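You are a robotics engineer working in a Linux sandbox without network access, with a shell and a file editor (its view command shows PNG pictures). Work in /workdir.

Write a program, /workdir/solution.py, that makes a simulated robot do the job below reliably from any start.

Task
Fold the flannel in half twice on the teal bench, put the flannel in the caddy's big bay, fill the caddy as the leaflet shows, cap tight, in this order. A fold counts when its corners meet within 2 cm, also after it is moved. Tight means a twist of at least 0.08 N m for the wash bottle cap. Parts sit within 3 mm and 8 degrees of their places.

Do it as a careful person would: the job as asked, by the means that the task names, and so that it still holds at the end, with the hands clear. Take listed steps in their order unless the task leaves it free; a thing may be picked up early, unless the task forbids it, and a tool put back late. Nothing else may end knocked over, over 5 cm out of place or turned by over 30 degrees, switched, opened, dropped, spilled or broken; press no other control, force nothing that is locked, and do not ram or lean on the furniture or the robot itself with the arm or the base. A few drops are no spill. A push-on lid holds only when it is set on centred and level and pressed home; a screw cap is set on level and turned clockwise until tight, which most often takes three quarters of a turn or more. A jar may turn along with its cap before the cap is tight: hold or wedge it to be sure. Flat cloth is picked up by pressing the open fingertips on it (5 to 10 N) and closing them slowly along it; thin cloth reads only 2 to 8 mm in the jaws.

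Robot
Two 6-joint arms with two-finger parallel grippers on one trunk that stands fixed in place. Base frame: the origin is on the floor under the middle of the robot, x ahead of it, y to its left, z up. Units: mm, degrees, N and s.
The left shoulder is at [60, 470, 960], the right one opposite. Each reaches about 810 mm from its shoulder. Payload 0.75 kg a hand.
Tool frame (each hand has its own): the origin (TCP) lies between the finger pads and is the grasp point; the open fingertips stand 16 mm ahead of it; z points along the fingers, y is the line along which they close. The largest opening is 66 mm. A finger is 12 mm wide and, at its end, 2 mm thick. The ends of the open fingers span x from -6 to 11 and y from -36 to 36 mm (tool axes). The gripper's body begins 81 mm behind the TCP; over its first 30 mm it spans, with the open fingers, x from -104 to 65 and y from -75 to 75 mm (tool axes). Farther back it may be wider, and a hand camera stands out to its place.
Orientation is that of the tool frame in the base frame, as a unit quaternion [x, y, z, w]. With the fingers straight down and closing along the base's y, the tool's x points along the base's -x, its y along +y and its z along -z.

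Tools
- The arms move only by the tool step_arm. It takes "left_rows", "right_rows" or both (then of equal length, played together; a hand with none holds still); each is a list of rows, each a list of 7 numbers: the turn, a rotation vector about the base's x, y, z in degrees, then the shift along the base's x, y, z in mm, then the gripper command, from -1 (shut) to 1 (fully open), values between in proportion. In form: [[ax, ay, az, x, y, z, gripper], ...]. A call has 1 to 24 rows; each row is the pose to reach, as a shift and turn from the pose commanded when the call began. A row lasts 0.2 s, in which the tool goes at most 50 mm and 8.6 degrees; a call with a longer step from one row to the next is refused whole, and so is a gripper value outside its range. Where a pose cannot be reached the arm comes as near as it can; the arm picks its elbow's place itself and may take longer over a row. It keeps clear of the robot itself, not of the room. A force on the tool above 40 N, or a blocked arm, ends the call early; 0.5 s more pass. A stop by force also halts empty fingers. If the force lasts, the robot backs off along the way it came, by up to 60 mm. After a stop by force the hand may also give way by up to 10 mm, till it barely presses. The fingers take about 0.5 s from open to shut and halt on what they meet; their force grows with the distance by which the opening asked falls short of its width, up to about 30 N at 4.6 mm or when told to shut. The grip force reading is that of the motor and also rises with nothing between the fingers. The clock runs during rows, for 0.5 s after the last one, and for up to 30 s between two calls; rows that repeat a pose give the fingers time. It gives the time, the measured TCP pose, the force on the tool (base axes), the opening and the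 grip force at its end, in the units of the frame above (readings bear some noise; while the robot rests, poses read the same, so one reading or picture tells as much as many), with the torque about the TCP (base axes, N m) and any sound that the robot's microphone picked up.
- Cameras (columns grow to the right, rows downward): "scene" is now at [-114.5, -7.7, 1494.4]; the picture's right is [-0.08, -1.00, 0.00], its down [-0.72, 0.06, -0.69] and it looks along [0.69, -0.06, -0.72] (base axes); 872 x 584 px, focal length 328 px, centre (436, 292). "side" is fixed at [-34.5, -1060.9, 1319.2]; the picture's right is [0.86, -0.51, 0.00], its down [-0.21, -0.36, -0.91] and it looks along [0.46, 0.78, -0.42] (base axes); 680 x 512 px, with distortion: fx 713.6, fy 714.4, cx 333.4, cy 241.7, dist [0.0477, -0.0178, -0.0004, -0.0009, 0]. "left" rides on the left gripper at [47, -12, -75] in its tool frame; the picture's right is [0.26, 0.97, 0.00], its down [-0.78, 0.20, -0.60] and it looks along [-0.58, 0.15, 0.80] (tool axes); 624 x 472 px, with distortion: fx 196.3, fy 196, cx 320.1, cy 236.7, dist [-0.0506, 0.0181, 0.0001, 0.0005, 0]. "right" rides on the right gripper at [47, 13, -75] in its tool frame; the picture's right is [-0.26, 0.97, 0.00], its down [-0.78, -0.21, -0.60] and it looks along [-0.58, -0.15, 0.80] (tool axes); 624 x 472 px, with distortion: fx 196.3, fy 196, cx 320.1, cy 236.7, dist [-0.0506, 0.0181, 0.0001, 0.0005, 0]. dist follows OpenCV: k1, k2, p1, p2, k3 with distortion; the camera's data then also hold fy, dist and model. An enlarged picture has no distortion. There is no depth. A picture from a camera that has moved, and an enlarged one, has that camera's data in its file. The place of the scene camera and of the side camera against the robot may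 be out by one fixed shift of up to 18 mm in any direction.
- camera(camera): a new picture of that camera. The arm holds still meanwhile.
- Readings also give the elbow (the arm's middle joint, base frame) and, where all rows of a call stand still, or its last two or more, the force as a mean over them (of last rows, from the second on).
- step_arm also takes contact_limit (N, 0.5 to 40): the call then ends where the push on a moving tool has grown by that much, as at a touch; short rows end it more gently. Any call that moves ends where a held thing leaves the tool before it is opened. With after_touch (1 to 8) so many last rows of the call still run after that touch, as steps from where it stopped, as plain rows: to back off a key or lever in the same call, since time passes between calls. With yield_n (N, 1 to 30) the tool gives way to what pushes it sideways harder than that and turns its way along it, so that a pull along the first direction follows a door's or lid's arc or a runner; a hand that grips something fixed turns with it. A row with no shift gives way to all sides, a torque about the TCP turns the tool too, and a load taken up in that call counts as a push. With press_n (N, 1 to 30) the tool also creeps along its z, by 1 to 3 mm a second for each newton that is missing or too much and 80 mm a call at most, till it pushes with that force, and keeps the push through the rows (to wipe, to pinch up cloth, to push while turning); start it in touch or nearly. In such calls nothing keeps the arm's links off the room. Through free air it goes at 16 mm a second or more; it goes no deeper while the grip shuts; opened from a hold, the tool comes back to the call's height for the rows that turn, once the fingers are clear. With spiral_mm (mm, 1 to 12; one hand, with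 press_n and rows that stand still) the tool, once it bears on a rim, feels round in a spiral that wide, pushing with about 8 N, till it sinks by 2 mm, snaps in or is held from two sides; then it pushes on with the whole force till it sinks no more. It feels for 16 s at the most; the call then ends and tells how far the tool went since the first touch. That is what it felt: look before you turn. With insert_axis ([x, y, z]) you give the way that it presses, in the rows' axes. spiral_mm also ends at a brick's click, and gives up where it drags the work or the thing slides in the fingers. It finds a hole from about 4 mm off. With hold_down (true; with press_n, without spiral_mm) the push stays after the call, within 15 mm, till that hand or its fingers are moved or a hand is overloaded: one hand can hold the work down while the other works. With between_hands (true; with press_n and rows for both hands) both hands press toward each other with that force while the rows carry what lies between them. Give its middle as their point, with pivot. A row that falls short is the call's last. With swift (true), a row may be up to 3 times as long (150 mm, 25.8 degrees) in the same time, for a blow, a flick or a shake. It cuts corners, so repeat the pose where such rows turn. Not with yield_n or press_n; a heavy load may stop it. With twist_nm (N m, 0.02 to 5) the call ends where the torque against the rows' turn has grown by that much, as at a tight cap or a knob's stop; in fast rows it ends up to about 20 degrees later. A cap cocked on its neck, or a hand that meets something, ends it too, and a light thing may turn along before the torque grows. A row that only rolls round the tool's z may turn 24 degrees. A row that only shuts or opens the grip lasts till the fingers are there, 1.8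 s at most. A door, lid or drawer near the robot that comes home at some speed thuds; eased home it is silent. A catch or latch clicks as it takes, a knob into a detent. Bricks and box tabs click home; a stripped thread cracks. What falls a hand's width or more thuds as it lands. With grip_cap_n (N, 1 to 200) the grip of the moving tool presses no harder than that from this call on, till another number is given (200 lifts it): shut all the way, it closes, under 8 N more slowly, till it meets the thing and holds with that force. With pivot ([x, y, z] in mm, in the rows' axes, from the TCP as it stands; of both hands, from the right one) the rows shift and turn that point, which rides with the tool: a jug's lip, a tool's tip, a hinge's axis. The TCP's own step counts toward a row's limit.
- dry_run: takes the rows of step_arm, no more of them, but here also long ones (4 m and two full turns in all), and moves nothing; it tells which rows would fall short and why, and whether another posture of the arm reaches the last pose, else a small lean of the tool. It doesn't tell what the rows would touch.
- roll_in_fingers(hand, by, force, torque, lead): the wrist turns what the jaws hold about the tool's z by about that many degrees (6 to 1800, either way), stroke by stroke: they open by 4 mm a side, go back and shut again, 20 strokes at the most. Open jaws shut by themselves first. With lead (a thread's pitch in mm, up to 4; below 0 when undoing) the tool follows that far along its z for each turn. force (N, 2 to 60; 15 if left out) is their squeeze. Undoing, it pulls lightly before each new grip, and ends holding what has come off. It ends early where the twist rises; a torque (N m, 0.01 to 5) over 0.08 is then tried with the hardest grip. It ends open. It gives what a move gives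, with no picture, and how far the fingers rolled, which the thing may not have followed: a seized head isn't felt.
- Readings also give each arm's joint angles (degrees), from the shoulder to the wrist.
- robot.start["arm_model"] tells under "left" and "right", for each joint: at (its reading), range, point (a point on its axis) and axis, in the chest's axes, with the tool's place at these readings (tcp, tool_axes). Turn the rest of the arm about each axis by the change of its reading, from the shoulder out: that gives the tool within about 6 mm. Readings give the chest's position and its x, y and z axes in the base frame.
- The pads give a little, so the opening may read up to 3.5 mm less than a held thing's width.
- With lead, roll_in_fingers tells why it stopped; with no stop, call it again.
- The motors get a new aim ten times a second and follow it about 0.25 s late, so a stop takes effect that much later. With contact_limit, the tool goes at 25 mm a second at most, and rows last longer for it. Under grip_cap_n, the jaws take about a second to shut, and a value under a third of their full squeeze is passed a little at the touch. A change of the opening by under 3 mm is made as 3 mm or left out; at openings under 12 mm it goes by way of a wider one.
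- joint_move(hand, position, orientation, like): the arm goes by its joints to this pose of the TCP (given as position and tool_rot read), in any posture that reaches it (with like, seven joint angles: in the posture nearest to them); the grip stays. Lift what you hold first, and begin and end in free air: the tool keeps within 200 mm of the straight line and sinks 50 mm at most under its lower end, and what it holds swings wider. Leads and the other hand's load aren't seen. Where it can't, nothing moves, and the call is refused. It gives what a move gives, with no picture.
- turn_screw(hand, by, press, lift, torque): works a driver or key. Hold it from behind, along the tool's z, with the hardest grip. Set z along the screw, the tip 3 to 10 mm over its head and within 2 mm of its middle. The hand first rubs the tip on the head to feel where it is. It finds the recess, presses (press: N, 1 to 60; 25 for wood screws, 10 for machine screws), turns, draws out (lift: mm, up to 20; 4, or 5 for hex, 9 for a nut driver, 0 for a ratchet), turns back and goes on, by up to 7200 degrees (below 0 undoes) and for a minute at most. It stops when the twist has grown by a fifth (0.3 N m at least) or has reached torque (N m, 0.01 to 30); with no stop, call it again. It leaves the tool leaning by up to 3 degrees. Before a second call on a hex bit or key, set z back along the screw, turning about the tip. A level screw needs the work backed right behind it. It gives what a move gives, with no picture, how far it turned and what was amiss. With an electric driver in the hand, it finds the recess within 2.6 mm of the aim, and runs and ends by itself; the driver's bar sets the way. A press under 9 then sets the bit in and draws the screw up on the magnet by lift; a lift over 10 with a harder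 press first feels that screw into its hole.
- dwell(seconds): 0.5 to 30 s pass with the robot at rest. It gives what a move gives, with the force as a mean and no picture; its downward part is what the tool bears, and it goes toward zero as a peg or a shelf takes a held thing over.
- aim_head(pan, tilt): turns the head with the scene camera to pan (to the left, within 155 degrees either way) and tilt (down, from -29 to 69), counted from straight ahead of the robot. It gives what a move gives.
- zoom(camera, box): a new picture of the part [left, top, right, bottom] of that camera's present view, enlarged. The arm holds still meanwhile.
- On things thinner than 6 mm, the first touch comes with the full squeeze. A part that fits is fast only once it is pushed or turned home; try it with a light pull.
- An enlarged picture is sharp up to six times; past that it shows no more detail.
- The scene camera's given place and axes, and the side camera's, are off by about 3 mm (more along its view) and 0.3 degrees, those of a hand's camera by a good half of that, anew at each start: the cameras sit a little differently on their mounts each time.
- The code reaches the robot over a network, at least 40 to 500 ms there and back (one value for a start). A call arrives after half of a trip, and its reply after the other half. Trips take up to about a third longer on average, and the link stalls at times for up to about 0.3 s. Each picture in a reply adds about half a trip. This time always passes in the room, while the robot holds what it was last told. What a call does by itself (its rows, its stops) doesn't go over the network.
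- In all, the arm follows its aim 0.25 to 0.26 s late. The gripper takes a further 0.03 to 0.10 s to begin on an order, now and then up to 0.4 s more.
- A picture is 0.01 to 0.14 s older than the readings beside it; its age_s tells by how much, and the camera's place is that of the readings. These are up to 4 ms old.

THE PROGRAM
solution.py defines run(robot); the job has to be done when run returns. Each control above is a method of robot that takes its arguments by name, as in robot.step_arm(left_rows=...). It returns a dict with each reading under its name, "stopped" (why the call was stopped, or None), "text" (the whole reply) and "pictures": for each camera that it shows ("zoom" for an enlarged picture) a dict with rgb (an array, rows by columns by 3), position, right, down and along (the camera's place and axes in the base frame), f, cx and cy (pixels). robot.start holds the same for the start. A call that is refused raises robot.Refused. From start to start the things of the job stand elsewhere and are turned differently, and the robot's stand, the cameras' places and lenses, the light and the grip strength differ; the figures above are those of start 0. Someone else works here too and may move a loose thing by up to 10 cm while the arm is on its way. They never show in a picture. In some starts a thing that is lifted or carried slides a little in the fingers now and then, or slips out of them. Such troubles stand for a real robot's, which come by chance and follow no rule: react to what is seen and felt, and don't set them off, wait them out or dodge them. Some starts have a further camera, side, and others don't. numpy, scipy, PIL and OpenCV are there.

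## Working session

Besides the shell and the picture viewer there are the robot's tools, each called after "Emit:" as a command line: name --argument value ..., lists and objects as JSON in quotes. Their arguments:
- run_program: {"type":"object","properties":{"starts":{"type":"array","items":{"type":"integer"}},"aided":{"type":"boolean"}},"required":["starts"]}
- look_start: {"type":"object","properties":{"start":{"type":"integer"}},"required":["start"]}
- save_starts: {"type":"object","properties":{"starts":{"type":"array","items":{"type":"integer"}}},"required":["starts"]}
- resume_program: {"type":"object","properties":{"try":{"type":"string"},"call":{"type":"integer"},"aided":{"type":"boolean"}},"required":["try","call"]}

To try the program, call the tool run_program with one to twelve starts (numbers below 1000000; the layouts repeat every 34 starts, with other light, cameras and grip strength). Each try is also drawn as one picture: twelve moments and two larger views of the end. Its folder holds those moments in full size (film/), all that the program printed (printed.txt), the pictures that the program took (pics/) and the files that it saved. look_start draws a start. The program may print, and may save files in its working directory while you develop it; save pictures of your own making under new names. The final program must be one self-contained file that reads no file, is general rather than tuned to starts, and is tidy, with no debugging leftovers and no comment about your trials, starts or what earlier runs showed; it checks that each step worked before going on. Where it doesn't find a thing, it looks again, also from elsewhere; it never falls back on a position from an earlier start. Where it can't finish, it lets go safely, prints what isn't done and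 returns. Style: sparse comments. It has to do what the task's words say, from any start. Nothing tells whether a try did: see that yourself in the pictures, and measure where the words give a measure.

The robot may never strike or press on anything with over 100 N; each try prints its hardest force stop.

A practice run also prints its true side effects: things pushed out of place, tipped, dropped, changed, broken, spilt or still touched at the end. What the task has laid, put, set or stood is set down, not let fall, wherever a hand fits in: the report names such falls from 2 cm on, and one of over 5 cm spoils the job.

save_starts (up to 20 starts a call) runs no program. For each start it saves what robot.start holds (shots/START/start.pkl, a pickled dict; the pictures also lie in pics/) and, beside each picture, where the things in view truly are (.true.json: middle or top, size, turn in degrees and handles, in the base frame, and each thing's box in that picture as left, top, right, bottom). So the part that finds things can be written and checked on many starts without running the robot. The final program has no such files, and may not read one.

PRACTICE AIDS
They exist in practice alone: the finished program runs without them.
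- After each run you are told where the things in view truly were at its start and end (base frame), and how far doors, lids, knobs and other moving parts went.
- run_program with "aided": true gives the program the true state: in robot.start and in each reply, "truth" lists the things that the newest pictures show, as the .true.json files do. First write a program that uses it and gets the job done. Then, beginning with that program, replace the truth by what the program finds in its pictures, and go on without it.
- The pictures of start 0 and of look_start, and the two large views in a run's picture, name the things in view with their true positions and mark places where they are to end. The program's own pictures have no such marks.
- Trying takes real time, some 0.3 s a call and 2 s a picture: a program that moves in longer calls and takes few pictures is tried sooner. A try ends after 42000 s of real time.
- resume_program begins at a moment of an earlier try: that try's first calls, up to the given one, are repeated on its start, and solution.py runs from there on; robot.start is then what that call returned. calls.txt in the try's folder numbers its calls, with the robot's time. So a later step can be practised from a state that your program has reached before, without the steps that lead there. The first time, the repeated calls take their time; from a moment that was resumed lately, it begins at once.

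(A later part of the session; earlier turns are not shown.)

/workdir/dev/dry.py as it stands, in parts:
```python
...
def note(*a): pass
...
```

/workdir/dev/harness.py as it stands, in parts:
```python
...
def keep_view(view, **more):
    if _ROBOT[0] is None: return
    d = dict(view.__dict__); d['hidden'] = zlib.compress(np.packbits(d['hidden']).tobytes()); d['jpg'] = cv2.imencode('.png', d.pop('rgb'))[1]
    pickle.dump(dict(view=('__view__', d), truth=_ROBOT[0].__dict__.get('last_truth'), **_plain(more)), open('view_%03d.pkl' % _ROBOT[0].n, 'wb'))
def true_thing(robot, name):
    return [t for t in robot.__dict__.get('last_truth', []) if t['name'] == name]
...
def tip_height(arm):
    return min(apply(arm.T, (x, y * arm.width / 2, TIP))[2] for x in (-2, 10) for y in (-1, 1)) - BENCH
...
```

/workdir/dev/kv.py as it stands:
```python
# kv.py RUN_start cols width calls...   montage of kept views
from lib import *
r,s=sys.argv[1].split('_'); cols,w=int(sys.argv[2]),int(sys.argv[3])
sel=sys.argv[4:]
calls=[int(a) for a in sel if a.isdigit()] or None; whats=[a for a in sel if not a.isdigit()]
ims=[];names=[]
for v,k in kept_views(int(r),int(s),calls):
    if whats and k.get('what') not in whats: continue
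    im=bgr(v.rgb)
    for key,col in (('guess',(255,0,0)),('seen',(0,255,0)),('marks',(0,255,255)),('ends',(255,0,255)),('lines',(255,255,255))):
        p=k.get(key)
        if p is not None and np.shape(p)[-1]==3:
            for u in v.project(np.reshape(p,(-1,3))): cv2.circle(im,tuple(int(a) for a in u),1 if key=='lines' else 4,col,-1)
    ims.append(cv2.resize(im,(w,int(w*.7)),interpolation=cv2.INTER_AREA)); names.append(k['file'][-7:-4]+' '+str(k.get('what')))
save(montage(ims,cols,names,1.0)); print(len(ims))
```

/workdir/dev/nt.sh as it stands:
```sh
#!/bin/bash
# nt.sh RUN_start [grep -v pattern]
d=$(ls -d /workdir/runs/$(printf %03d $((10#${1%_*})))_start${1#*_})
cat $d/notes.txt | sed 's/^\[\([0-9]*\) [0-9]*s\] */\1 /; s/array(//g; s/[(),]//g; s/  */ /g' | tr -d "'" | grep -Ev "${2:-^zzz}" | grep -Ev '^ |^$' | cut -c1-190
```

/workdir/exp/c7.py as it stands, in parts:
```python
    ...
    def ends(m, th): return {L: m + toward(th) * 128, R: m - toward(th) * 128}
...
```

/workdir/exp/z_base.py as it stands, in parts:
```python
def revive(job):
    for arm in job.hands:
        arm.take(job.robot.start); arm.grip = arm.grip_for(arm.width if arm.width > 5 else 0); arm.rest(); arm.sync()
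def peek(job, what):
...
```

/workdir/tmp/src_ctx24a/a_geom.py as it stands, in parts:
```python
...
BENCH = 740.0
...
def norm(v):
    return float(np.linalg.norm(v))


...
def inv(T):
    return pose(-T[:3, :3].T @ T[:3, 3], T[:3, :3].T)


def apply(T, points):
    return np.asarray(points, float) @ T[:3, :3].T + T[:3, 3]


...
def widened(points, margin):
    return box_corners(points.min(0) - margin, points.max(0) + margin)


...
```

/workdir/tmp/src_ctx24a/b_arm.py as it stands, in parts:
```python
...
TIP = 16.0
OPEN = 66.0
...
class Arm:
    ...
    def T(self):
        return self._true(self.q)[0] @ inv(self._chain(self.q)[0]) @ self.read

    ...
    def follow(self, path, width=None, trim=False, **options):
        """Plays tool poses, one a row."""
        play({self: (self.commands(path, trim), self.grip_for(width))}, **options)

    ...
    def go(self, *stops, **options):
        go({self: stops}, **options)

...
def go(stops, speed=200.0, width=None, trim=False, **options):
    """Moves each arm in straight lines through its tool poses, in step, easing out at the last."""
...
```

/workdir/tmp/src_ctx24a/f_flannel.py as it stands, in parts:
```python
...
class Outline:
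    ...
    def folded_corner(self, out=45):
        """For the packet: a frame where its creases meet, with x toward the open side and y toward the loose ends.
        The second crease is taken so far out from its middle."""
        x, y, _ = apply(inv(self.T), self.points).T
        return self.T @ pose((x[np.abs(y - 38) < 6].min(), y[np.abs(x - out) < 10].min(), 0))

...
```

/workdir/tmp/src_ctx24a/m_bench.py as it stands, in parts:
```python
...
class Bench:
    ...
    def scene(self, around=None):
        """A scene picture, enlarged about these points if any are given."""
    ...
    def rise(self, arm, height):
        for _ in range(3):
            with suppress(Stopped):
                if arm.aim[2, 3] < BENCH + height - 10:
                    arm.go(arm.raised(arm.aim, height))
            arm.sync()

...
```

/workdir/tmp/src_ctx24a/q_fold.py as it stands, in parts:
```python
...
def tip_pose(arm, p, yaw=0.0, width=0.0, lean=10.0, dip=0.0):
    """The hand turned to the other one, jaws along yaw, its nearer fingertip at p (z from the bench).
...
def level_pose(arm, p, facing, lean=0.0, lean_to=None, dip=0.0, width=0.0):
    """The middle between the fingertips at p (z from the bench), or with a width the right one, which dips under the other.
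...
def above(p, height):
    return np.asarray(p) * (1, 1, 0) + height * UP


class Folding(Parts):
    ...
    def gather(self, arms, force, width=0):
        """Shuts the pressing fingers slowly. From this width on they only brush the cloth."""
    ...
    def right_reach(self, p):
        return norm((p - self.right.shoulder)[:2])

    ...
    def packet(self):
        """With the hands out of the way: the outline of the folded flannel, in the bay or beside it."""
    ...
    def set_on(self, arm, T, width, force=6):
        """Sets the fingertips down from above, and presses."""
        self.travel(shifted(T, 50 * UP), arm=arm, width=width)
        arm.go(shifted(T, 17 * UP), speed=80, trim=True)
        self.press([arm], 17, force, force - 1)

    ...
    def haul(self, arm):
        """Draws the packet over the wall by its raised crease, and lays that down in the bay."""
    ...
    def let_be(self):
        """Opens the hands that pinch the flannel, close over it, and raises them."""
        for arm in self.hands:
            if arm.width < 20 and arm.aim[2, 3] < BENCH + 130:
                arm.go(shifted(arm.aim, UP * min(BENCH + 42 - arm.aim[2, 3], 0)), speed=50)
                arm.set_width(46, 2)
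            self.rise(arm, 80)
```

View /workdir/tmp/a.png

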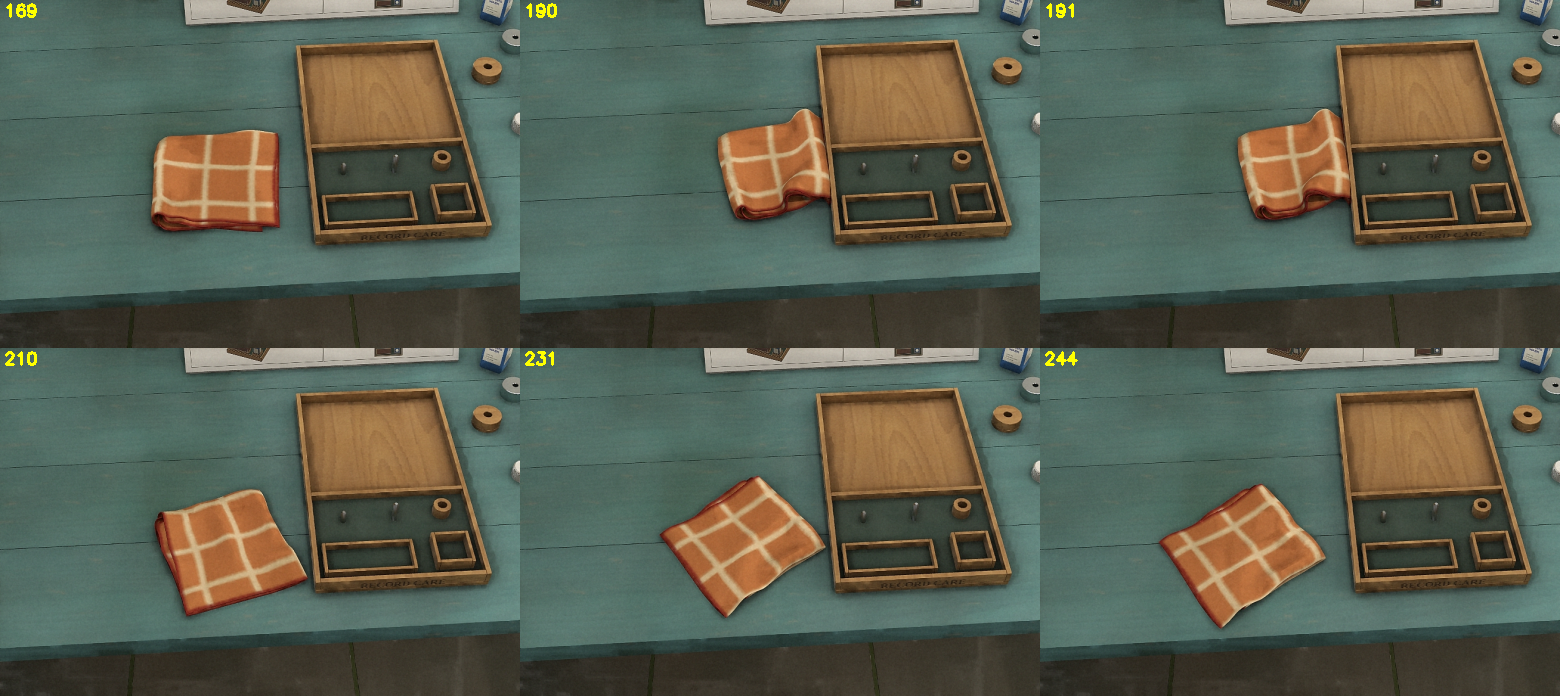

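```bash
cd /workdir/dev && sed -n 216,250p ../runs/184_start1025/calls.txt | cut -c1-200 | tr '\n' ';'; ls ../runs/184_start1025/pics | grep png | tr '\n' ' ' | cut -c1-1500; ./nt.sh 185_1025 'settle|follow' | grep -A14 'CHECKPOINT beside'
```

```text
216 514.8 s step_arm;217 516.5 s step_arm;218 518.2 s step_arm;219 520.3 s step_arm;220 524.8 s step_arm;221 526.9 s step_arm;222 531.6 s step_arm;223 532.0 s zoom;224 537.8 s step_arm;225 540.0 s step_arm;226 541.6 s step_arm;227 543.7 s step_arm;228 547.2 s step_arm;229 548.7 s step_arm;230 550.2 s step_arm;231 551.9 s step_arm;232 553.7 s step_arm;233 555.8 s step_arm;234 560.1 s step_arm;235 560.5 s zoom;236 566.3 s step_arm;237 571.9 s step_arm;238 573.8 s step_arm;239 575.2 s step_arm;240 576.9 s step_arm;241 579.2 s step_arm;242 580.7 s step_arm;243 582.3 s step_arm;244 584.1 s step_arm;245 585.5 s step_arm;246 587.2 s step_arm;247 588.9 s step_arm;248 591.0 s step_arm;249 595.5 s step_arm;250 597.7 s step_arm;000_left.png 000_right.png 000_scene.png 000_side.png 007_scene.png 008_zoom.png 011_left.png 013_left.png 016_left.png 018_left.png 021_left.png 023_left.png 027_right.png 030_right.png 032_right.png 035_right.png 037_right.png 041_zoom.png 061_zoom.png 067_zoom.png 068_zoom.png 078_zoom.png 079_zoom.png 092_zoom.png 110_zoom.png 115_zoom.png 116_zoom.png 131_zoom.png 132_zoom.png 146_zoom.png 147_zoom.png 169_zoom.png 190_zoom.png 191_zoom.png 210_zoom.png 231_zoom.png 244_zoom.png 266_zoom.png 279_zoom.png 297_zoom.png 310_zoom.png 330_zoom.png 343_zoom.png 344_zoom.png 365_zoom.png 378_zoom.png 396_zoom.png 409_zoom.png 430_zoom.png 442_zoom.png 463_zoom.png 476_zoom.png 477_zoom.png 495_zoom.png 508_zoom.png 526_zoom.png 538_zoom.png 557_zoom.png 569_zoom.png 589_zoom.png 601_zoom.png 
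198 CHECKPOINT beside
201 press [right -1.5 push 2.0 f 1.3 [-9.3 -8.8]]
202 tips [69.36 18.06 0.14] -1.18
204 crease 2.90
205 TRUE scooped [[479 137 1] [464 151 2] [465 151 1] [468 141 1]] top 83.00 AB 12 DC 1 max 21
208 TRUE hauled [[675 -43 1] [681 -41 6] [681 -41 3] [669 -35 1]] top 103.00 AB 10 DC 3 max 14
210 TRUE hauled [[670 -117 9] [675 -119 13] [675 -118 11] [663 -110 10]] top 48.00 AB 10 DC 2 max 15
215 packet [[-65.0 66.0] [-67.0 -63.0] [82.0 -82.0] [73.0 53.0]] [174.89 150.06] -2.81 45.00
215 TRUE packet [[669 -121 9] [674 -123 13] [674 -122 11] [662 -114 10]] top 42.00 AB 10 DC 2 max 15
215 CHECKPOINT inside
215 knock 147.80 -171.88 -175.76
218 press [right 9.2 push 6.0 f 4.7 [1.7 0.4]]
219 press [right 8.9 push 7.3 f 7.0 [6.5 2. ]]
222 TRUE dragged [[691 -80 9] [693 -80 11] [693 -80 9] [685 -80 11]] top 38.00 AB 6 DC 2 max 8
226 packet [[-53.0 93.0] [-35.0 -35.0] [101.0 -45.0] [91.0 96.0]] [161. 143.] 1.77 45.00
```

```bash
cd /workdir && cat >> exp/z_base.py <<'F'
def corners(job, what, view=None):
    f = true_thing(job.robot, 'flannel')
    if f:
        P = np.array(f[0]['own_corners'])
        note('CORN', what, np.round(P[[0, 3, 2, 1]] - (0, 0, BENCH)).astype(int).tolist(), 'top', f[0]['top_z'] - BENCH, 'max %.0f' % np.linalg.norm(P[:, None] - P[None], axis=2).max())
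def scoop2(job, arm, outline, along=68, dip=18, pin=None, deep=19, ends=((42, 20, 36), (46, 22, 0)), dip2=None, log=True):
    crease = outline.folded_corner(0)
    other = job.left if arm is job.right else job.right
    def at(inward, height, width, dip=dip):
        p = above(apply(crease, (along, inward, 0)), height)
        return level_pose(arm, p, outline.yaw, 6, outline.yaw + 5, dip, width)
    def look(what):
        if not log: return
        c = above(apply(crease, (along, 25, 0)), BENCH + 10)
        keep_view(arm.look(widened(c[None], 55)), what=what + ' hand')
        keep_view(job.scene(widened(c[None], 110)), what=what); corners(job, what)
    if pin:
        job.set_on(other, tip_pose(other, above(apply(crease, (along, pin, 0)), 4), lean=35), 0, 3)
    job.set_on(arm, at(-12, 0, OPEN), OPEN, 2); look('on')
    arm.go(at(deep, 0, OPEN), speed=30); look('in')
    note('  tips', apply(inv(crease) @ arm.T, (4, -33, TIP)), tip_height(arm))
    d2 = dip if dip2 is None else dip2
    way = np.linspace((deep + 3, 2, 61, dip), (*ends[0], d2), 6)
    arm.follow([at(*stop) for stop in way], width=way[:, 2]); look('up')
    way = np.linspace((*ends[0], d2), (*ends[1], d2), 6)
    arm.follow([at(*stop) for stop in way], width=way[:, 2])
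    if pin: job.rise(other, 80)
    arm.go(at(55, 50, 0, d2), speed=50); look('held')
    note('  crease', arm.width)
    return arm.width > 1.2
F
cat > dev/vs.sh <<'F'
#!/bin/bash
# vs.sh CK 'ARGS'
cd /workdir
cat > /tmp/x.py <<G
def experiment(job):
    revive(job)
    outline = job.packet(); corners(job, 'start')
    arm = job.left if job.right_reach(outline.T[:3, 3]) > 718 else job.right
    note('arm', arm.side)
    if scoop2(job, arm, outline, $2):
        other = job.left if arm is job.right else job.right
        job.haul(arm); job.let_be(); job.packet(); peek(job, 'end')
G
cat exp/z_base.py /tmp/x.py > exp/z1.py; ./build.py exp/z1.py runs/$1
F
chmod +x dev/vs.sh; dev/vs.sh 185_start1025/ck_cal.pkl ''; cat src/m_bench.py | sed -n 1,111p
```

```text
resume at call 32
2369 lines
# ---------------------------------------------------------------- getting to know the bench

class Bench:
    """The two arms and the scene camera, brought into one frame by way of the caddy."""

    def __init__(self, robot):
        self.robot = robot
        self.hands = self.left, self.right = Arm(robot, "left"), Arm(robot, "right")
        self.scene_fix = np.eye(4)
        self.caddy = self.area = self.leaflet = None

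    def scene(self, around=None):
        """A scene picture, enlarged about these points if any are given."""
        if around is None:
            view = self.wide = View(self.robot.camera(camera="scene")["pictures"]["scene"])
        else:
            self.wide.T = self.scene_fix @ self.wide.told
            view = View(self.robot.zoom(camera="scene", box=self.wide.box_about(around))["pictures"]["zoom"])
        view.T = self.scene_fix @ view.told
        return view

    def rise(self, arm, height):
        for _ in range(3):
            with suppress(Stopped):
                if arm.aim[2, 3] < BENCH + height - 10:
                    arm.go(arm.raised(arm.aim, height))
            arm.sync()

    def park(self, arm):
        side = np.sign(arm.shoulder[1])
        target = hand_pose(arm.shoulder + vec(270, -20 * side, 80), 0)
        self.rise(arm, 170)
        if norm(gap(target, arm.T)[:3]) > 40:
            arm.swing(target)

    def park_both(self):
        for arm in self.hands:
            self.park(arm)

    def find_caddy(self):
        """Finds the caddy with the scene camera; the first sight of it fixes that camera's place."""
        self.park_both()
        for pan, tilt in ((-4, 49), (-4, 58), (-25, 49), (20, 49), (-4, 40)):
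            first = self.caddy is None
            doubt = vec(12, 12, 11, 0.35 * DEG, 0.35 * DEG, 2 * DEG) if first else vec(8, 8, 1, 0.2 * DEG, 0.2 * DEG, 2 * DEG)
            self.robot.aim_head(pan=pan, tilt=tilt)
            score, rough = spot_caddy(self.scene())
            if score < 0.25:
                continue
            fit = fit_caddy(self.scene(apply(rough, OUTLINE * 1.12)), rough, np.diag(doubt ** 2))
            note('survey', score, fit.share, fit.count, fit.T[:3, 3], rotvec_of(fit.T[:3, :3]) / DEG)  #dev
            if fit.share > (0.55 if first else 0.4):
                self.caddy = flat_pose(*fit.T[:2, 3], heading(fit.T[:3, 0]))
                if first:
                    self.scene_fix, self.area = self.caddy @ inv(fit.T), self.caddy[:3, 3].copy()
                    self.wide.T = self.scene_fix @ self.wide.told
                if self.leaflet is None:
                    self.leaflet = spot_leaflet(self.wide, self.caddy)
                if self.leaflet is not None:
                    return
        raise Trouble("the caddy and its leaflet were not found")

    def follow_caddy(self, view):
        """Brings the caddy's place up to date from a scene view, or else looks for it anew."""
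        fit = fit_caddy(view, self.caddy, np.diag(vec(4, 4, 1, 0.2 * DEG, 0.2 * DEG, 1.5 * DEG) ** 2))
        note('follow', fit.share, fit.count, gap(fit.T, self.caddy) / vec(1, 1, 1, DEG, DEG, DEG))  #dev
        if fit.share < 0.55:
            return self.find_caddy()
        self.caddy = flat_pose(*fit.T[:2, 3], heading(fit.T[:3, 0]))

    def sight(self, arm, view):
        """Corrects an arm's model, and the view, by the caddy in its picture."""
        M = lever(self.caddy[:3, 3] - view.eye)
        fit = fit_caddy(view, self.caddy, M @ arm.camera_cov() @ M.T)
        camera = self.caddy @ inv(fit.T) @ view.T
        note('sight', arm.side, fit.share, fit.count, gap(camera, view.T) / vec(1, 1, 1, DEG, DEG, DEG))  #dev
        if fit.share < 0.55 or fit.count < 120:
            return False
        M = lever(view.eye - self.caddy[:3, 3])
        arm.learn(camera, M @ np.linalg.inv(fit.info + 1e-6 * np.eye(6)) @ M.T)
        view.T = camera
        return True

    def calibrate(self, arm):
        middle = apply(self.caddy, (-30, 0, 0))
        way, far = arm.bearing(middle), norm((middle - arm.shoulder)[:2])
        good = 0
        for swing, back, height, turn, lean in ((0, 140, 190, 0, 0), (16, 170, 140, 25, 0), (-16, 60, 140, -25, 20),
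                                                (0, 230, 130, 0, 25), (8, 40, 150, 45, -8), (-8, 120, 220, -10, 0)):
            p = arm.shoulder + toward(way + swing) * min(far - back, 540 + 2 * lean)
            p[2] = BENCH + height
            facing = heading(middle - p)
            arm.swing(hand_pose(p, way + np.clip(wrap(facing - way) + turn, -70, 70), lean, way + swing))
            view = arm.look()
            arm.find_fingers(view)
            good += self.sight(arm, view)
            if good == 5:
                break
        return good >= 3

    def get_ready(self):
        self.find_caddy()
        for arm in self.hands:
            for _ in range(3):
                if self.calibrate(arm):
                    break
                self.find_caddy()
            else:
                raise Trouble(f"the {arm.side} hand could not make out the caddy")
            self.park(arm)
        checkpoint(self, 'cal')  #dev
```

Emit:
resume_program --try "184_start1025" --call 191 --aided true

```text
start 1025: the program ran to its end; ended at 482 s after 18 calls; force stops 0; side effects: none; picture: runs/193_start1025/film.png
truly, at the start (base frame, mm): flannel middle [511.0, 173.0, 741.0], its own corners [[325.0, 294.0, 741.0], [388.0, -1.0, 741.0], [686.0, 56.0, 741.0], [624.0, 351.0, 743.0]], 100% lying open; teal bench top [670.0, -20.0, 740.0], turned -90.0 degrees; caddy's big bay top [601.0, -170.0, 748.0], turned -90.0 degrees; velvet record brush middle [376.0, -417.0, 758.0], turned 109.0 degrees; record wash bottle middle [774.0, -379.0, 780.0], turned -127.0 degrees; record weight middle [617.0, -405.0, 758.0], turned -59.0 degrees; spindle adapter middle [705.0, -391.0, 749.0], turned -115.0 degrees; spindle adapter middle [483.0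, -492.0, 749.0], turned -58.0 degrees; stylus brush middle [503.0, -429.0, 760.0], turned -48.0 degrees; wash bottle cap middle [541.0, -360.0, 749.0], turned -131.0 degrees; record care caddy middle [535.0, -170.0, 761.0], turned -90.0 degrees; brush stand middle [645.0, -335.0, 749.0], turned 180.0 degrees
truly, at the end (base frame, mm): flannel middle [445.0, 62.0, 744.0], its own corners [[473.0, 147.0, 741.0], [462.0, 166.0, 745.0], [463.0, 167.0, 744.0], [469.0, 152.0, 742.0]], 28% lying open; teal bench top [670.0, -20.0, 740.0], turned -90.0 degrees; caddy's big bay top [601.0, -170.0, 748.0], turned -90.0 degrees; velvet record brush middle [376.0, -417.0, 758.0], turned 109.0 degrees; record wash bottle middle [774.0, -379.0, 780.0], turned -127.0 degrees; record weight middle [617.0, -405.0, 758.0], turned -59.0 degrees; spindle adapter middle [705.0, -391.0, 749.0], turned -115.0 degrees; spindle adapter middle [483.0, -492.0, 749.0], turned -58.0 degrees; stylus brush middle [503.0, -429.0, 760.0], turned -48.0 degrees; wash bottle cap middle [541.0, -360.0, 749.0], turned -131.0 degrees; record care caddy middle [535.0, -170.0, 761.0], turned -90.0 degrees; brush stand middle [645.0, -335.0, 749.0], turned 180.0 degrees; leaflet middle [878.0, -114.0, 873.0], turned -89.0 degrees
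```

```bash
cd /workdir/dev && ./nt.sh 193_1025 'settle|follow|TRUE'; python3 kv.py 193_1025 4 440
```

```text
35 packet [[-263.0 230.0] [-167.0 113.0] [-50.0 191.0] [-140.0 312.0]] [148.83 166.33] 35.49 45.00
35 CORN start [[478 125 1] [476 129 2] [469 144 4] [468 144 5]] top 23.00 max 22
35 arm right
38 press [right 0.3 push 2.0 f 2.0 [-9.7 -8.6]]
40 CORN on [[479 126 1] [475 130 3] [469 145 4] [468 144 5]] top 23.00 max 22
43 CORN in [[474 145 1] [470 150 2] [464 165 4] [463 164 5]] top 22.00 max 23
43 tips [66.98 16.59 1.68] 0.66
46 CORN up [[473 147 1] [469 152 2] [463 167 4] [462 166 5]] top 22.00 max 23
50 CORN held [[473 147 1] [469 152 2] [463 167 4] [462 166 5]] top 22.00 max 23
50 crease 0.00
50 END wall 29.69 cpu 1.39
9
```

View /workdir/tmp/a.png

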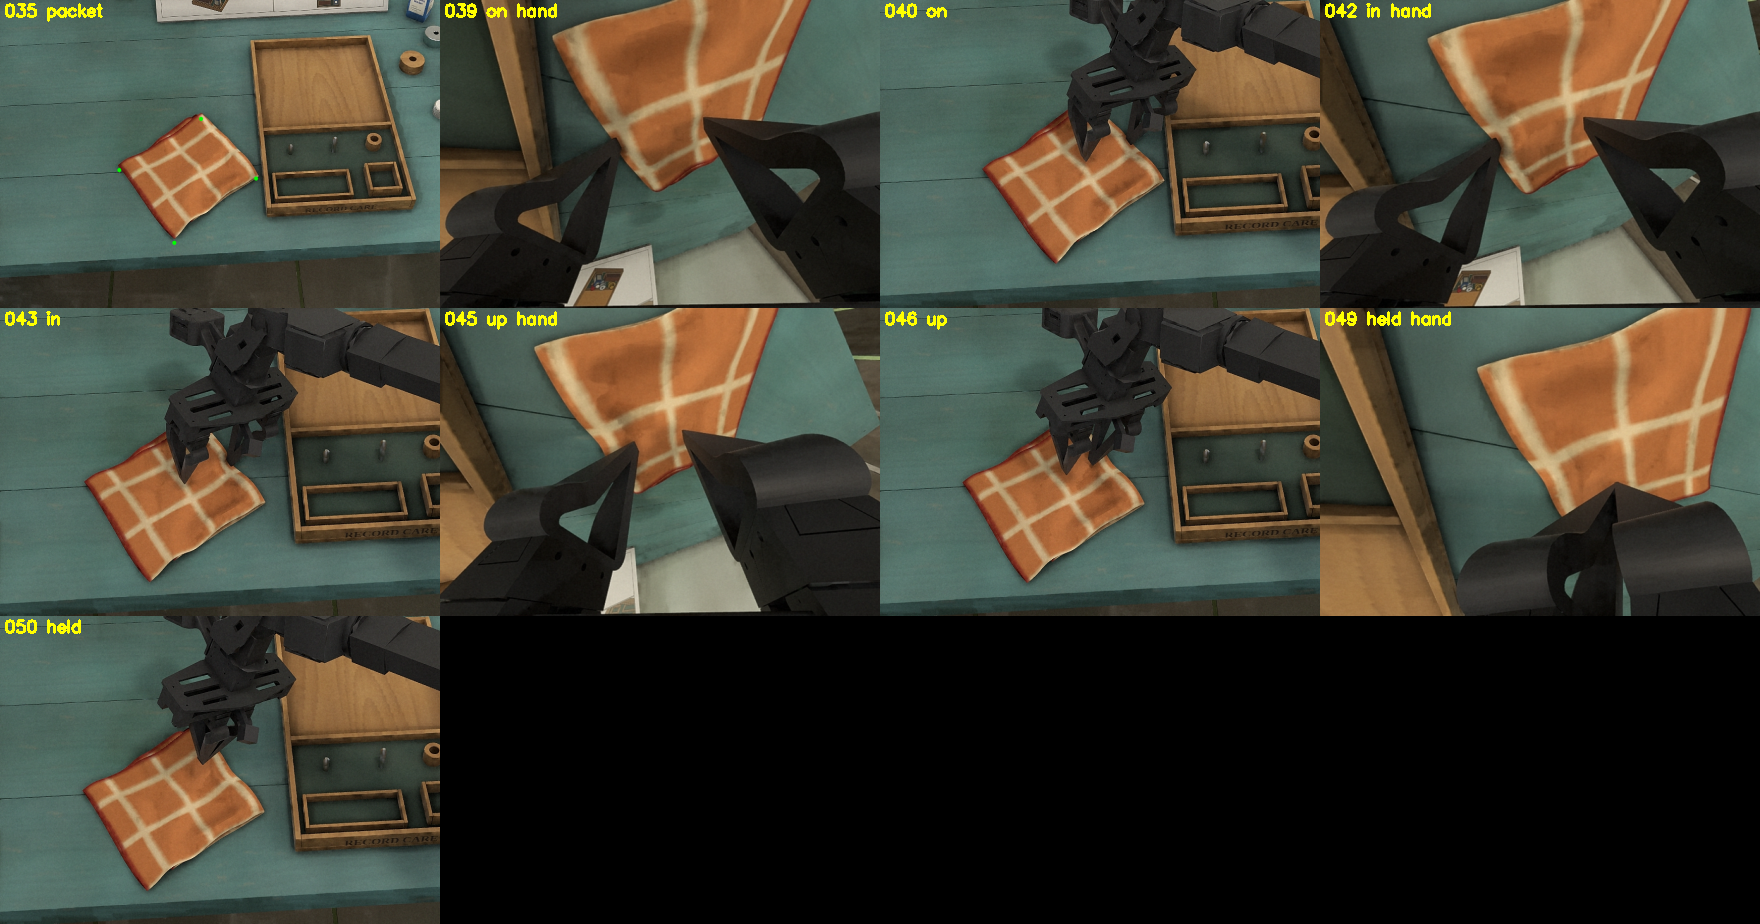

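```bash
cd /workdir && dev/vs.sh 185_start1025/ck_cal.pkl 'dip=38, dip2=25'
```

```text
resume at call 32
2369 lines
```

Emit:
resume_program --try "184_start1025" --call 191 --aided true

```text
start 1025: the program ran to its end; ended at 482 s after 18 calls; force stops 0; side effects: none; picture: runs/194_start1025/film.png
truly, at the start (base frame, mm): flannel middle [511.0, 173.0, 741.0], its own corners [[325.0, 294.0, 741.0], [388.0, -1.0, 741.0], [686.0, 56.0, 741.0], [624.0, 351.0, 743.0]], 100% lying open; teal bench top [670.0, -20.0, 740.0], turned -90.0 degrees; caddy's big bay top [601.0, -170.0, 748.0], turned -90.0 degrees; velvet record brush middle [376.0, -417.0, 758.0], turned 109.0 degrees; record wash bottle middle [774.0, -379.0, 780.0], turned -127.0 degrees; record weight middle [617.0, -405.0, 758.0], turned -59.0 degrees; spindle adapter middle [705.0, -391.0, 749.0], turned -115.0 degrees; spindle adapter middle [483.0, -492.0, 749.0], turned -58.0 degrees; stylus brush middle [503.0, -429.0, 760.0], turned -48.0 degrees; wash bottle cap middle [541.0, -360.0, 749.0], turned -131.0 degrees; record care caddy middle [535.0, -170.0, 761.0], turned -90.0 degrees; brush stand middle [645.0, -335.0, 749.0], turned 180.0 degrees
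truly, at the end (base frame, mm): flannel middle [443.0, 62.0, 744.0], its own corners [[471.0, 147.0, 741.0], [460.0, 166.0, 745.0], [461.0, 167.0, 744.0], [466.0, 152.0, 742.0]], 29% lying open; caddy's big bay top [601.0, -170.0, 748.0], turned -90.0 degrees; velvet record brush middle [376.0, -417.0, 758.0], turned 109.0 degrees; record wash bottle middle [774.0, -379.0, 780.0], turned -127.0 degrees; record weight middle [617.0, -405.0, 758.0], turned -59.0 degrees; spindle adapter middle [705.0, -391.0, 749.0], turned -115.0 degrees; spindle adapter middle [483.0, -492.0, 749.0], turned -58.0 degrees; stylus brush middle [503.0, -429.0, 760.0], turned -48.0 degrees; wash bottle cap middle [541.0, -360.0, 749.0], turned -131.0 degrees; record care caddy middle [535.0, -170.0, 761.0], turned -90.0 degrees; brush stand middle [645.0, -335.0, 749.0], turned 180.0 degrees; leaflet middle [878.0, -114.0, 873.0], turned -89.0 degrees
```

```bash
cd /workdir/dev && ./nt.sh 194_1025 'settle|follow|TRUE'; python3 kv.py 194_1025 4 440
```

```text
35 packet [[-263.0 230.0] [-167.0 113.0] [-50.0 191.0] [-140.0 312.0]] [148.83 166.33] 35.49 45.00
35 CORN start [[478 125 1] [476 129 2] [469 144 4] [468 144 5]] top 23.00 max 22
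35 arm right
38 press [right 2.0 push 2.0 f 2.9 [-9.9 -6.9]]
40 CORN on [[478 125 1] [476 130 2] [469 144 4] [468 144 5]] top 23.00 max 22
43 CORN in [[471 144 1] [467 149 2] [461 164 4] [460 164 5]] top 23.00 max 23
43 tips [69.77 14.42 1.42] 0.78
46 CORN up [[471 147 1] [466 152 2] [461 167 4] [460 166 5]] top 23.00 max 23
50 CORN held [[471 147 1] [466 152 2] [461 167 4] [460 166 5]] top 23.00 max 23
50 crease 0.00
50 END wall 35.70 cpu 1.22
9
```

View /workdir/tmp/a.png

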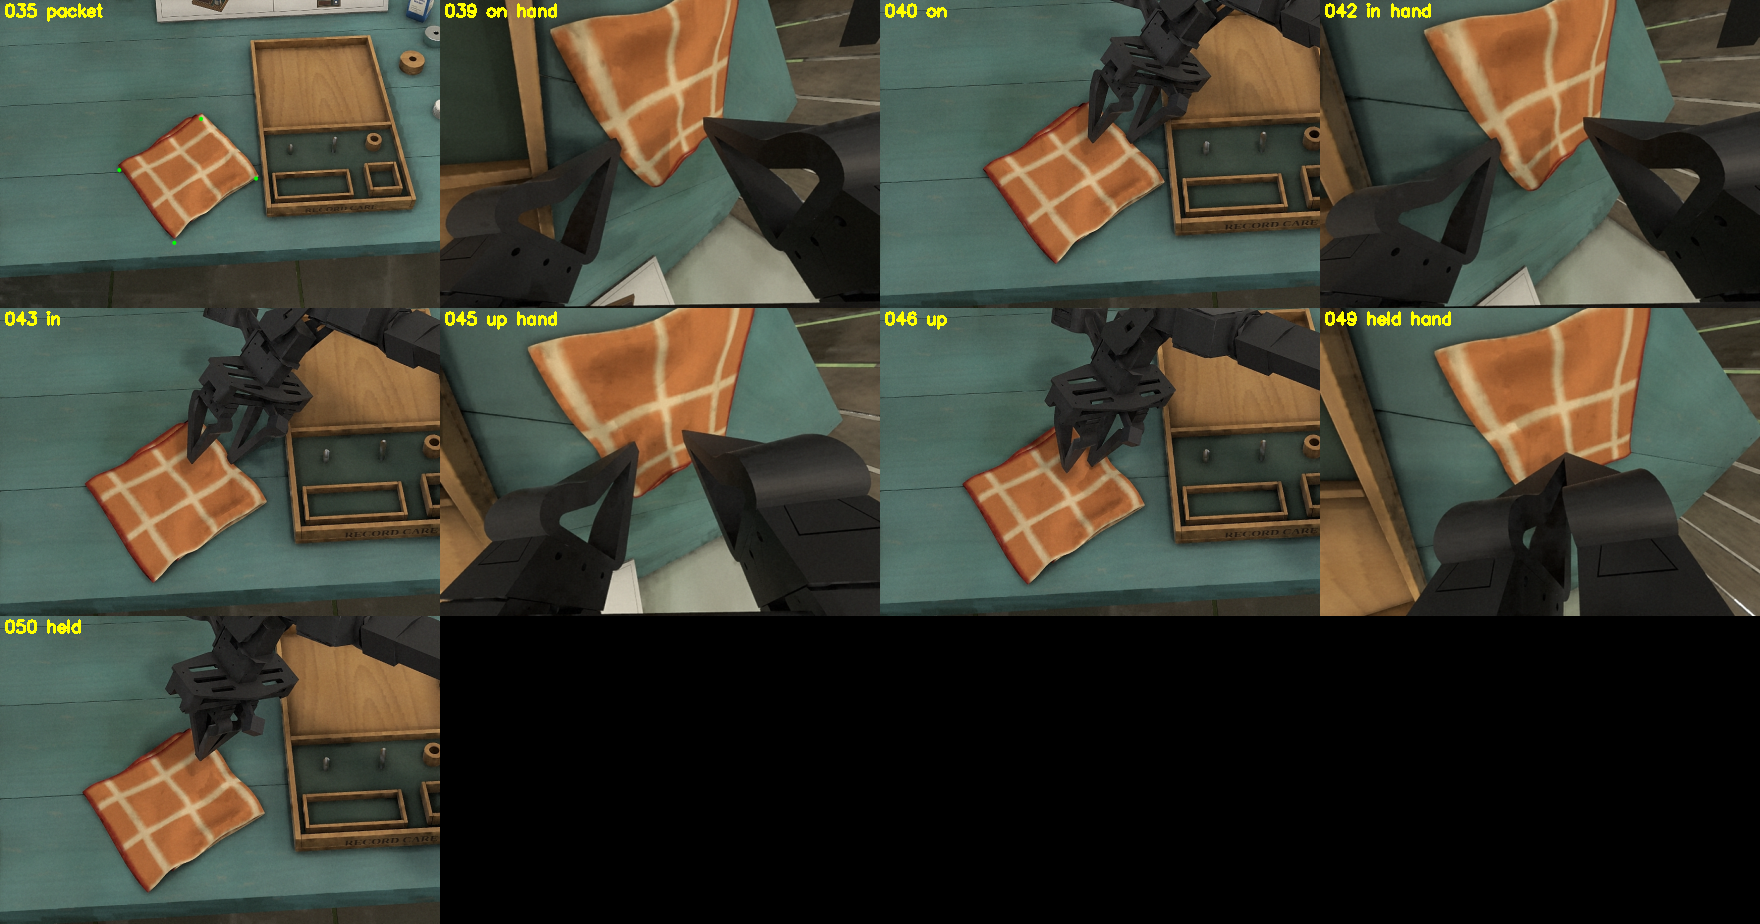

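```bash
cd /workdir && cat exp/e_base.py | head -60; dev/nt.sh 165_27 'settle|follow' 2>/dev/null | tail -22 | cut -c1-170
```

```text
def nose_pose(arm, p, facing, way=None, lean=15.0):
    for lean in np.arange(lean, 60, 0.5):
        T = hand_pose(p + UP * (BENCH + 6 * np.sin(lean * DEG)), facing, lean, way) @ pose((-4, 0, -TIP))
        if arm.stretch(T) < -10:
            break
    return T

def snap(self, what, arm=None, r=150):
    cloth_note(self, self.scene(widened(above((arm or self.right).aim[:3, 3] + vec(0, 50, 0), BENCH + 20)[None], r)), what)

def slant(self, yaw=38):
    outline, q = self.packet()
    end = flat_pose(max(self.caddy[0, 3] - 70, 385), self.caddy[1, 3] + 232, yaw)
    self.slide(outline, end, {self.left: vec(40, 45, 0), self.right: vec(-48, -20, 0)})
    self.let_be()
    checkpoint(self, 'slanted')

def haul(self, d=26, W=40, force=6, s=70, high=75, dip=0):
    arm = self.right
    outline, q = self.packet()
    F = outline.folded_corner(0 if outline.yaw > 0 else 90)
    x, y, _ = apply(inv(F), outline.points).T
    nose = y[np.abs(x - s) < 10].min()
    facing = heading(F[:3, 0])
    def at(inward, height):
        return nose_pose(arm, above(apply(F, (s, nose + d - W / 2 + inward, 0)), height), facing, facing + 5 + dip)
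    self.travel(at(0, 50), arm=arm, width=W)
    arm.go(at(0, 30), speed=60, trim=True)
    keep_view(arm.look(widened(apply(F, (s, nose, 0))[None], 50)), what='nose', seen=[apply(F, (s, nose, 12))])
    arm.go(at(0, 15), speed=40, trim=True)
    self.press([arm], 13, force, 3)
    note('  tips', apply(inv(F) @ arm.T, (4, 0, TIP)) - (s, nose, 0), 'lean', 180 - tilt_of(arm.aim), facing)
    self.gather([arm], force)
    note('  pinch', arm.width)
    snap(self, 'pinched')
    arm.go(at(6, 35), at(high * 0.4, high), speed=50)
    note('  held', arm.width)
    snap(self, 'lifted')
    checkpoint(self, 'lifted')
    carry(self, facing, high)

def carry(self, facing, high):
    arm = self.right
    def over(y, height, facing, x=-10):
        p = above(apply(self.bay, (x, y, 0)), height)
        return nose_pose(arm, p, facing, arm.bearing(p))
    arm.go(over(135, high + 5, facing / 3, -25), over(100, high + 5, -5, 5), over(50, high - 10, 0, 5), speed=60)
    snap(self, 'half')
    arm.go(over(0, 60, 0, 0), over(-40, 25, 0), over(-52, 12, 0), speed=60)
    snap(self, 'laid')
    arm.set_width(28, 2)
    arm.go(shifted(arm.aim, 60 * UP), speed=60)
    self.let_be()
    self.packet()
    checkpoint(self, 'hauled')

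def scoop_pose(arm, p, facing, dip, width, lean=12.0):
    for lean in np.arange(lean, 60, 0.5):
        T = pose(p + UP * (BENCH + 6 * np.sin(lean * DEG)), rot(toward(facing) * dip * DEG) @ hand_pose(p, facing, lean)[:3, :3]) @ pose((-4, width / 2, -TIP))
        if arm.stretch(T) < -10:
203 packet [[-72.0 297.0] [-83.0 155.0] [60.0 136.0] [59.0 278.0]] [153.35 144.95] -4.92 45.00
203 TRUE packet [[631 138 1] [619 159 3] [619 159 1] [620 156 1]] top 20.00 AB 21 DC 2 max 24
207 press [left 2.7 push 5.0 f 4.1 [-9.6 6.2] right 1.6 push 5.0 f 3.9 [-5.3 -6.4]]
208 press [right 1.4 push 6.1 f 5.8 [-8.3 -9.3]]
209 slid [left [ 5.8 -4.2 -0.6] right [ 7.2 7.1 -2.1]]
216 CHECKPOINT slanted
221 packet [[-235.0 252.0] [-153.0 138.0] [-29.0 215.0] [-122.0 329.0]] [151.88 150.5 ] 35.28 45.00
221 TRUE packet [[456 202 1] [435 211 3] [434 210 1] [437 209 1]] top 20.00 AB 20 DC 2 max 23
226 press [right 0.5 push 6.0 f 5.1 [ -8.1 -11.5]]
226 tips [-1.3 5.74 3.49] lean 24.00 35.28
228 pinch 2.90
229 TRUE pinched [[457 200 1] [438 202 4] [434 207 1] [437 206 1]] top 28.00 AB 21 DC 7 max 24
230 held 2.90
231 TRUE lifted [[461 190 1] [444 192 4] [439 198 1] [442 197 1]] top 93.00 AB 20 DC 8 max 23
231 CHECKPOINT lifted
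233 TRUE half [[581 52 1] [568 57 5] [563 65 1] [564 64 1]] top 95.00 AB 21 DC 10 max 22
235 TRUE laid [[597 -45 9] [589 -49 14] [582 -38 12] [583 -37 10]] top 56.00 AB 16 DC 13 max 17
240 packet [[-84.0 60.0] [-73.0 -82.0] [62.0 -66.0] [31.0 86.0]] [148.62 158.46] 8.78 45.00
240 TRUE packet [[597 -45 9] [588 -48 14] [582 -38 12] [583 -36 10]] top 55.00 AB 17 DC 12 max 17
240 CHECKPOINT hauled
240 END wall 134.74 cpu 3.70
```

```bash
cd /workdir && cat >> exp/z_base.py <<'F'
def nip(job, arm, outline, along=72, out=-10, W=38, dip=4, force=6):
    crease = outline.folded_corner(0)
    def at(inward, height, width, dip=dip):
        p = above(apply(crease, (along, inward, 0)), height)
        return level_pose(arm, p, outline.yaw, 6, outline.yaw + 5, dip, width)
    def look(what):
        c = above(apply(crease, (along, 25, 0)), BENCH + 10)
        keep_view(arm.look(widened(c[None], 55)), what=what + ' hand')
        keep_view(job.scene(widened(c[None], 110)), what=what); corners(job, what)
    job.set_on(arm, at(out, 0, W), W, force); look('on')
    job.gather([arm], force); look('shut')
    note('  pinch', arm.width)
    arm.go(at(20, 22, 0, 10), at(45, 50, 0, 18), speed=50); look('held')
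    note('  crease', arm.width)
    return arm.width > 1.2
F
sed -i 's/if scoop2(job, arm, outline, $2)/if ${3:-scoop2}(job, arm, outline, $2)/' dev/vs.sh; dev/vs.sh 185_start1025/ck_cal.pkl '' nip
```

```text
resume at call 32
2384 lines
```

Emit:
resume_program --try "184_start1025" --call 191 --aided true

```text
start 1025: the program ran to its end; ended at 501 s after 25 calls; force stops 0; side effects: none; picture: runs/195_start1025/film.png
truly, at the start (base frame, mm): flannel middle [511.0, 173.0, 741.0], its own corners [[325.0, 294.0, 741.0], [388.0, -1.0, 741.0], [686.0, 56.0, 741.0], [624.0, 351.0, 743.0]], 100% lying open; teal bench top [670.0, -20.0, 740.0], turned -90.0 degrees; caddy's big bay top [601.0, -170.0, 748.0], turned -90.0 degrees; velvet record brush middle [376.0, -417.0, 758.0], turned 109.0 degrees; record wash bottle middle [774.0, -379.0, 780.0], turned -127.0 degrees; record weight middle [617.0, -405.0, 758.0], turned -59.0 degrees; spindle adapter middle [705.0, -391.0, 749.0], turned -115.0 degrees; spindle adapter middle [483.0, -492.0, 749.0], turned -58.0 degrees; stylus brush middle [503.0, -429.0, 760.0], turned -48.0 degrees; wash bottle cap middle [541.0, -360.0, 749.0], turned -131.0 degrees; record care caddy middle [535.0, -170.0, 761.0], turned -90.0 degrees; brush stand middle [645.0, -335.0, 749.0], turned 180.0 degrees
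truly, at the end (base frame, mm): flannel middle [603.0, -160.0, 754.0], its own corners [[665.0, -83.0, 749.0], [674.0, -114.0, 753.0], [656.0, -69.0, 772.0], [659.0, -79.0, 752.0]], 28% lying open; teal bench top [670.0, -20.0, 740.0], turned -90.0 degrees; caddy's big bay top [601.0, -170.0, 748.0], turned -90.0 degrees; velvet record brush middle [376.0, -417.0, 758.0], turned 109.0 degrees; record wash bottle middle [774.0, -379.0, 780.0], turned -127.0 degrees; record weight middle [617.0, -405.0, 758.0], turned -59.0 degrees; spindle adapter middle [705.0, -391.0, 749.0], turned -115.0 degrees; spindle adapter middle [483.0, -492.0, 749.0], turned -58.0 degrees; stylus brush middle [503.0, -429.0, 760.0], turned -48.0 degrees; wash bottle cap middle [541.0, -360.0, 749.0], turned -131.0 degrees; record care caddy middle [535.0, -170.0, 761.0], turned -90.0 degrees; brush stand middle [645.0, -335.0, 749.0], turned 180.0 degrees
```

```bash
cd /workdir/dev && ./nt.sh 195_1025 'settle|follow'; python3 kv.py 195_1025 5 350
```

```text
35 packet [[-263.0 230.0] [-167.0 113.0] [-50.0 191.0] [-140.0 312.0]] [148.83 166.33] 35.49 45.00
35 TRUE packet [[478 119 1] [468 138 5] [469 138 4] [476 123 2]] top 23.00 AB 5 DC 1 max 22
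35 CORN start [[478 125 1] [476 129 2] [469 144 4] [468 144 5]] top 23.00 max 22
35 arm right
38 press [right 0.1 push 6.0 f 5.0 [-8.4 -8.7]]
40 CORN on [[479 126 1] [475 131 3] [468 145 4] [467 145 5]] top 23.00 max 23
44 CORN shut [[479 131 1] [474 135 2] [466 150 4] [474 137 5]] top 29.00 max 23
44 pinch 2.00
47 CORN held [[479 131 1] [473 135 1] [466 150 4] [476 138 5]] top 66.00 max 23
47 crease 2.00
49 TRUE hauled [[647 2 1] [664 -26 4] [641 24 4] [643 8 1]] top 91.00 AB 7 DC 55 max 55
51 TRUE hauled [[665 -89 9] [674 -121 12] [656 -74 32] [659 -85 12]] top 52.00 AB 8 DC 54 max 54
56 packet [[-82.0 63.0] [-64.0 -58.0] [90.0 -65.0] [72.0 100.0]] [160.77 184.22] 6.02 45.00
56 TRUE packet [[665 -89 9] [674 -120 13] [656 -75 32] [659 -85 12]] top 40.00 AB 8 DC 52 max 52
57 PEEK end [[-28 -10 1] [-34 -6 4] [-37 4 24] [-19 -41 5]] top 32.00 max 52
57 END wall 132.98 cpu 1.84
11
```

View /workdir/tmp/a.png

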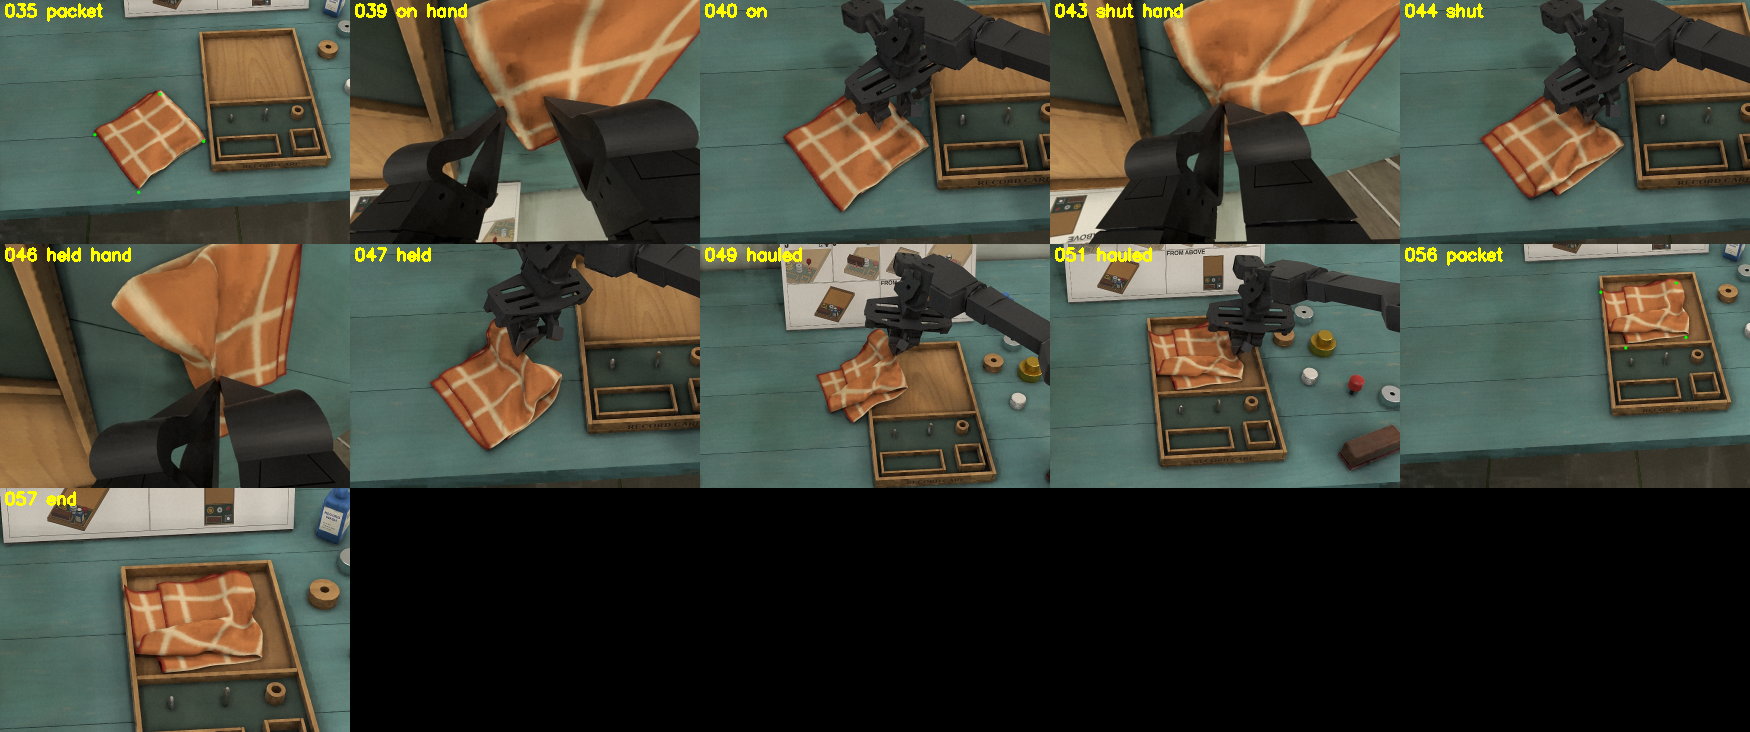

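```bash
cd /workdir && dev/vs.sh 185_start1025/ck_cal.pkl 'pin=118, deep=14, ends=((36, 22, 38), (40, 24, 0))'
```

```text
resume at call 32
2384 lines
```

Emit:
resume_program --try "184_start1025" --call 191 --aided true

```text
start 1025: the program ran to its end; ended at 495 s after 23 calls; force stops 0; side effects: none; picture: runs/196_start1025/film.png
truly, at the start (base frame, mm): flannel middle [511.0, 173.0, 741.0], its own corners [[325.0, 294.0, 741.0], [388.0, -1.0, 741.0], [686.0, 56.0, 741.0], [624.0, 351.0, 743.0]], 100% lying open; teal bench top [670.0, -20.0, 740.0], turned -90.0 degrees; caddy's big bay top [601.0, -170.0, 748.0], turned -90.0 degrees; velvet record brush middle [376.0, -417.0, 758.0], turned 109.0 degrees; record wash bottle middle [774.0, -379.0, 780.0], turned -127.0 degrees; record weight middle [617.0, -405.0, 758.0], turned -59.0 degrees; spindle adapter middle [705.0, -391.0, 749.0], turned -115.0 degrees; spindle adapter middle [483.0, -492.0, 749.0], turned -58.0 degrees; stylus brush middle [503.0, -429.0, 760.0], turned -48.0 degrees; wash bottle cap middle [541.0, -360.0, 749.0], turned -131.0 degrees; record care caddy middle [535.0, -170.0, 761.0], turned -90.0 degrees; brush stand middle [645.0, -335.0, 749.0], turned 180.0 degrees
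truly, at the end (base frame, mm): flannel middle [457.0, 40.0, 744.0], its own corners [[480.0, 126.0, 741.0], [468.0, 144.0, 745.0], [469.0, 145.0, 743.0], [476.0, 130.0, 741.0]], 28% lying open; caddy's big bay top [601.0, -170.0, 748.0], turned -90.0 degrees; velvet record brush middle [376.0, -417.0, 758.0], turned 109.0 degrees; record wash bottle middle [774.0, -379.0, 780.0], turned -127.0 degrees; record weight middle [617.0, -405.0, 758.0], turned -59.0 degrees; spindle adapter middle [705.0, -391.0, 749.0], turned -115.0 degrees; spindle adapter middle [483.0, -492.0, 749.0], turned -58.0 degrees; stylus brush middle [503.0, -429.0, 760.0], turned -48.0 degrees; wash bottle cap middle [541.0, -360.0, 749.0], turned -131.0 degrees; record care caddy middle [535.0, -170.0, 761.0], turned -90.0 degrees; brush stand middle [645.0, -335.0, 749.0], turned 180.0 degrees; leaflet middle [878.0, -114.0, 873.0], turned -89.0 degrees
```

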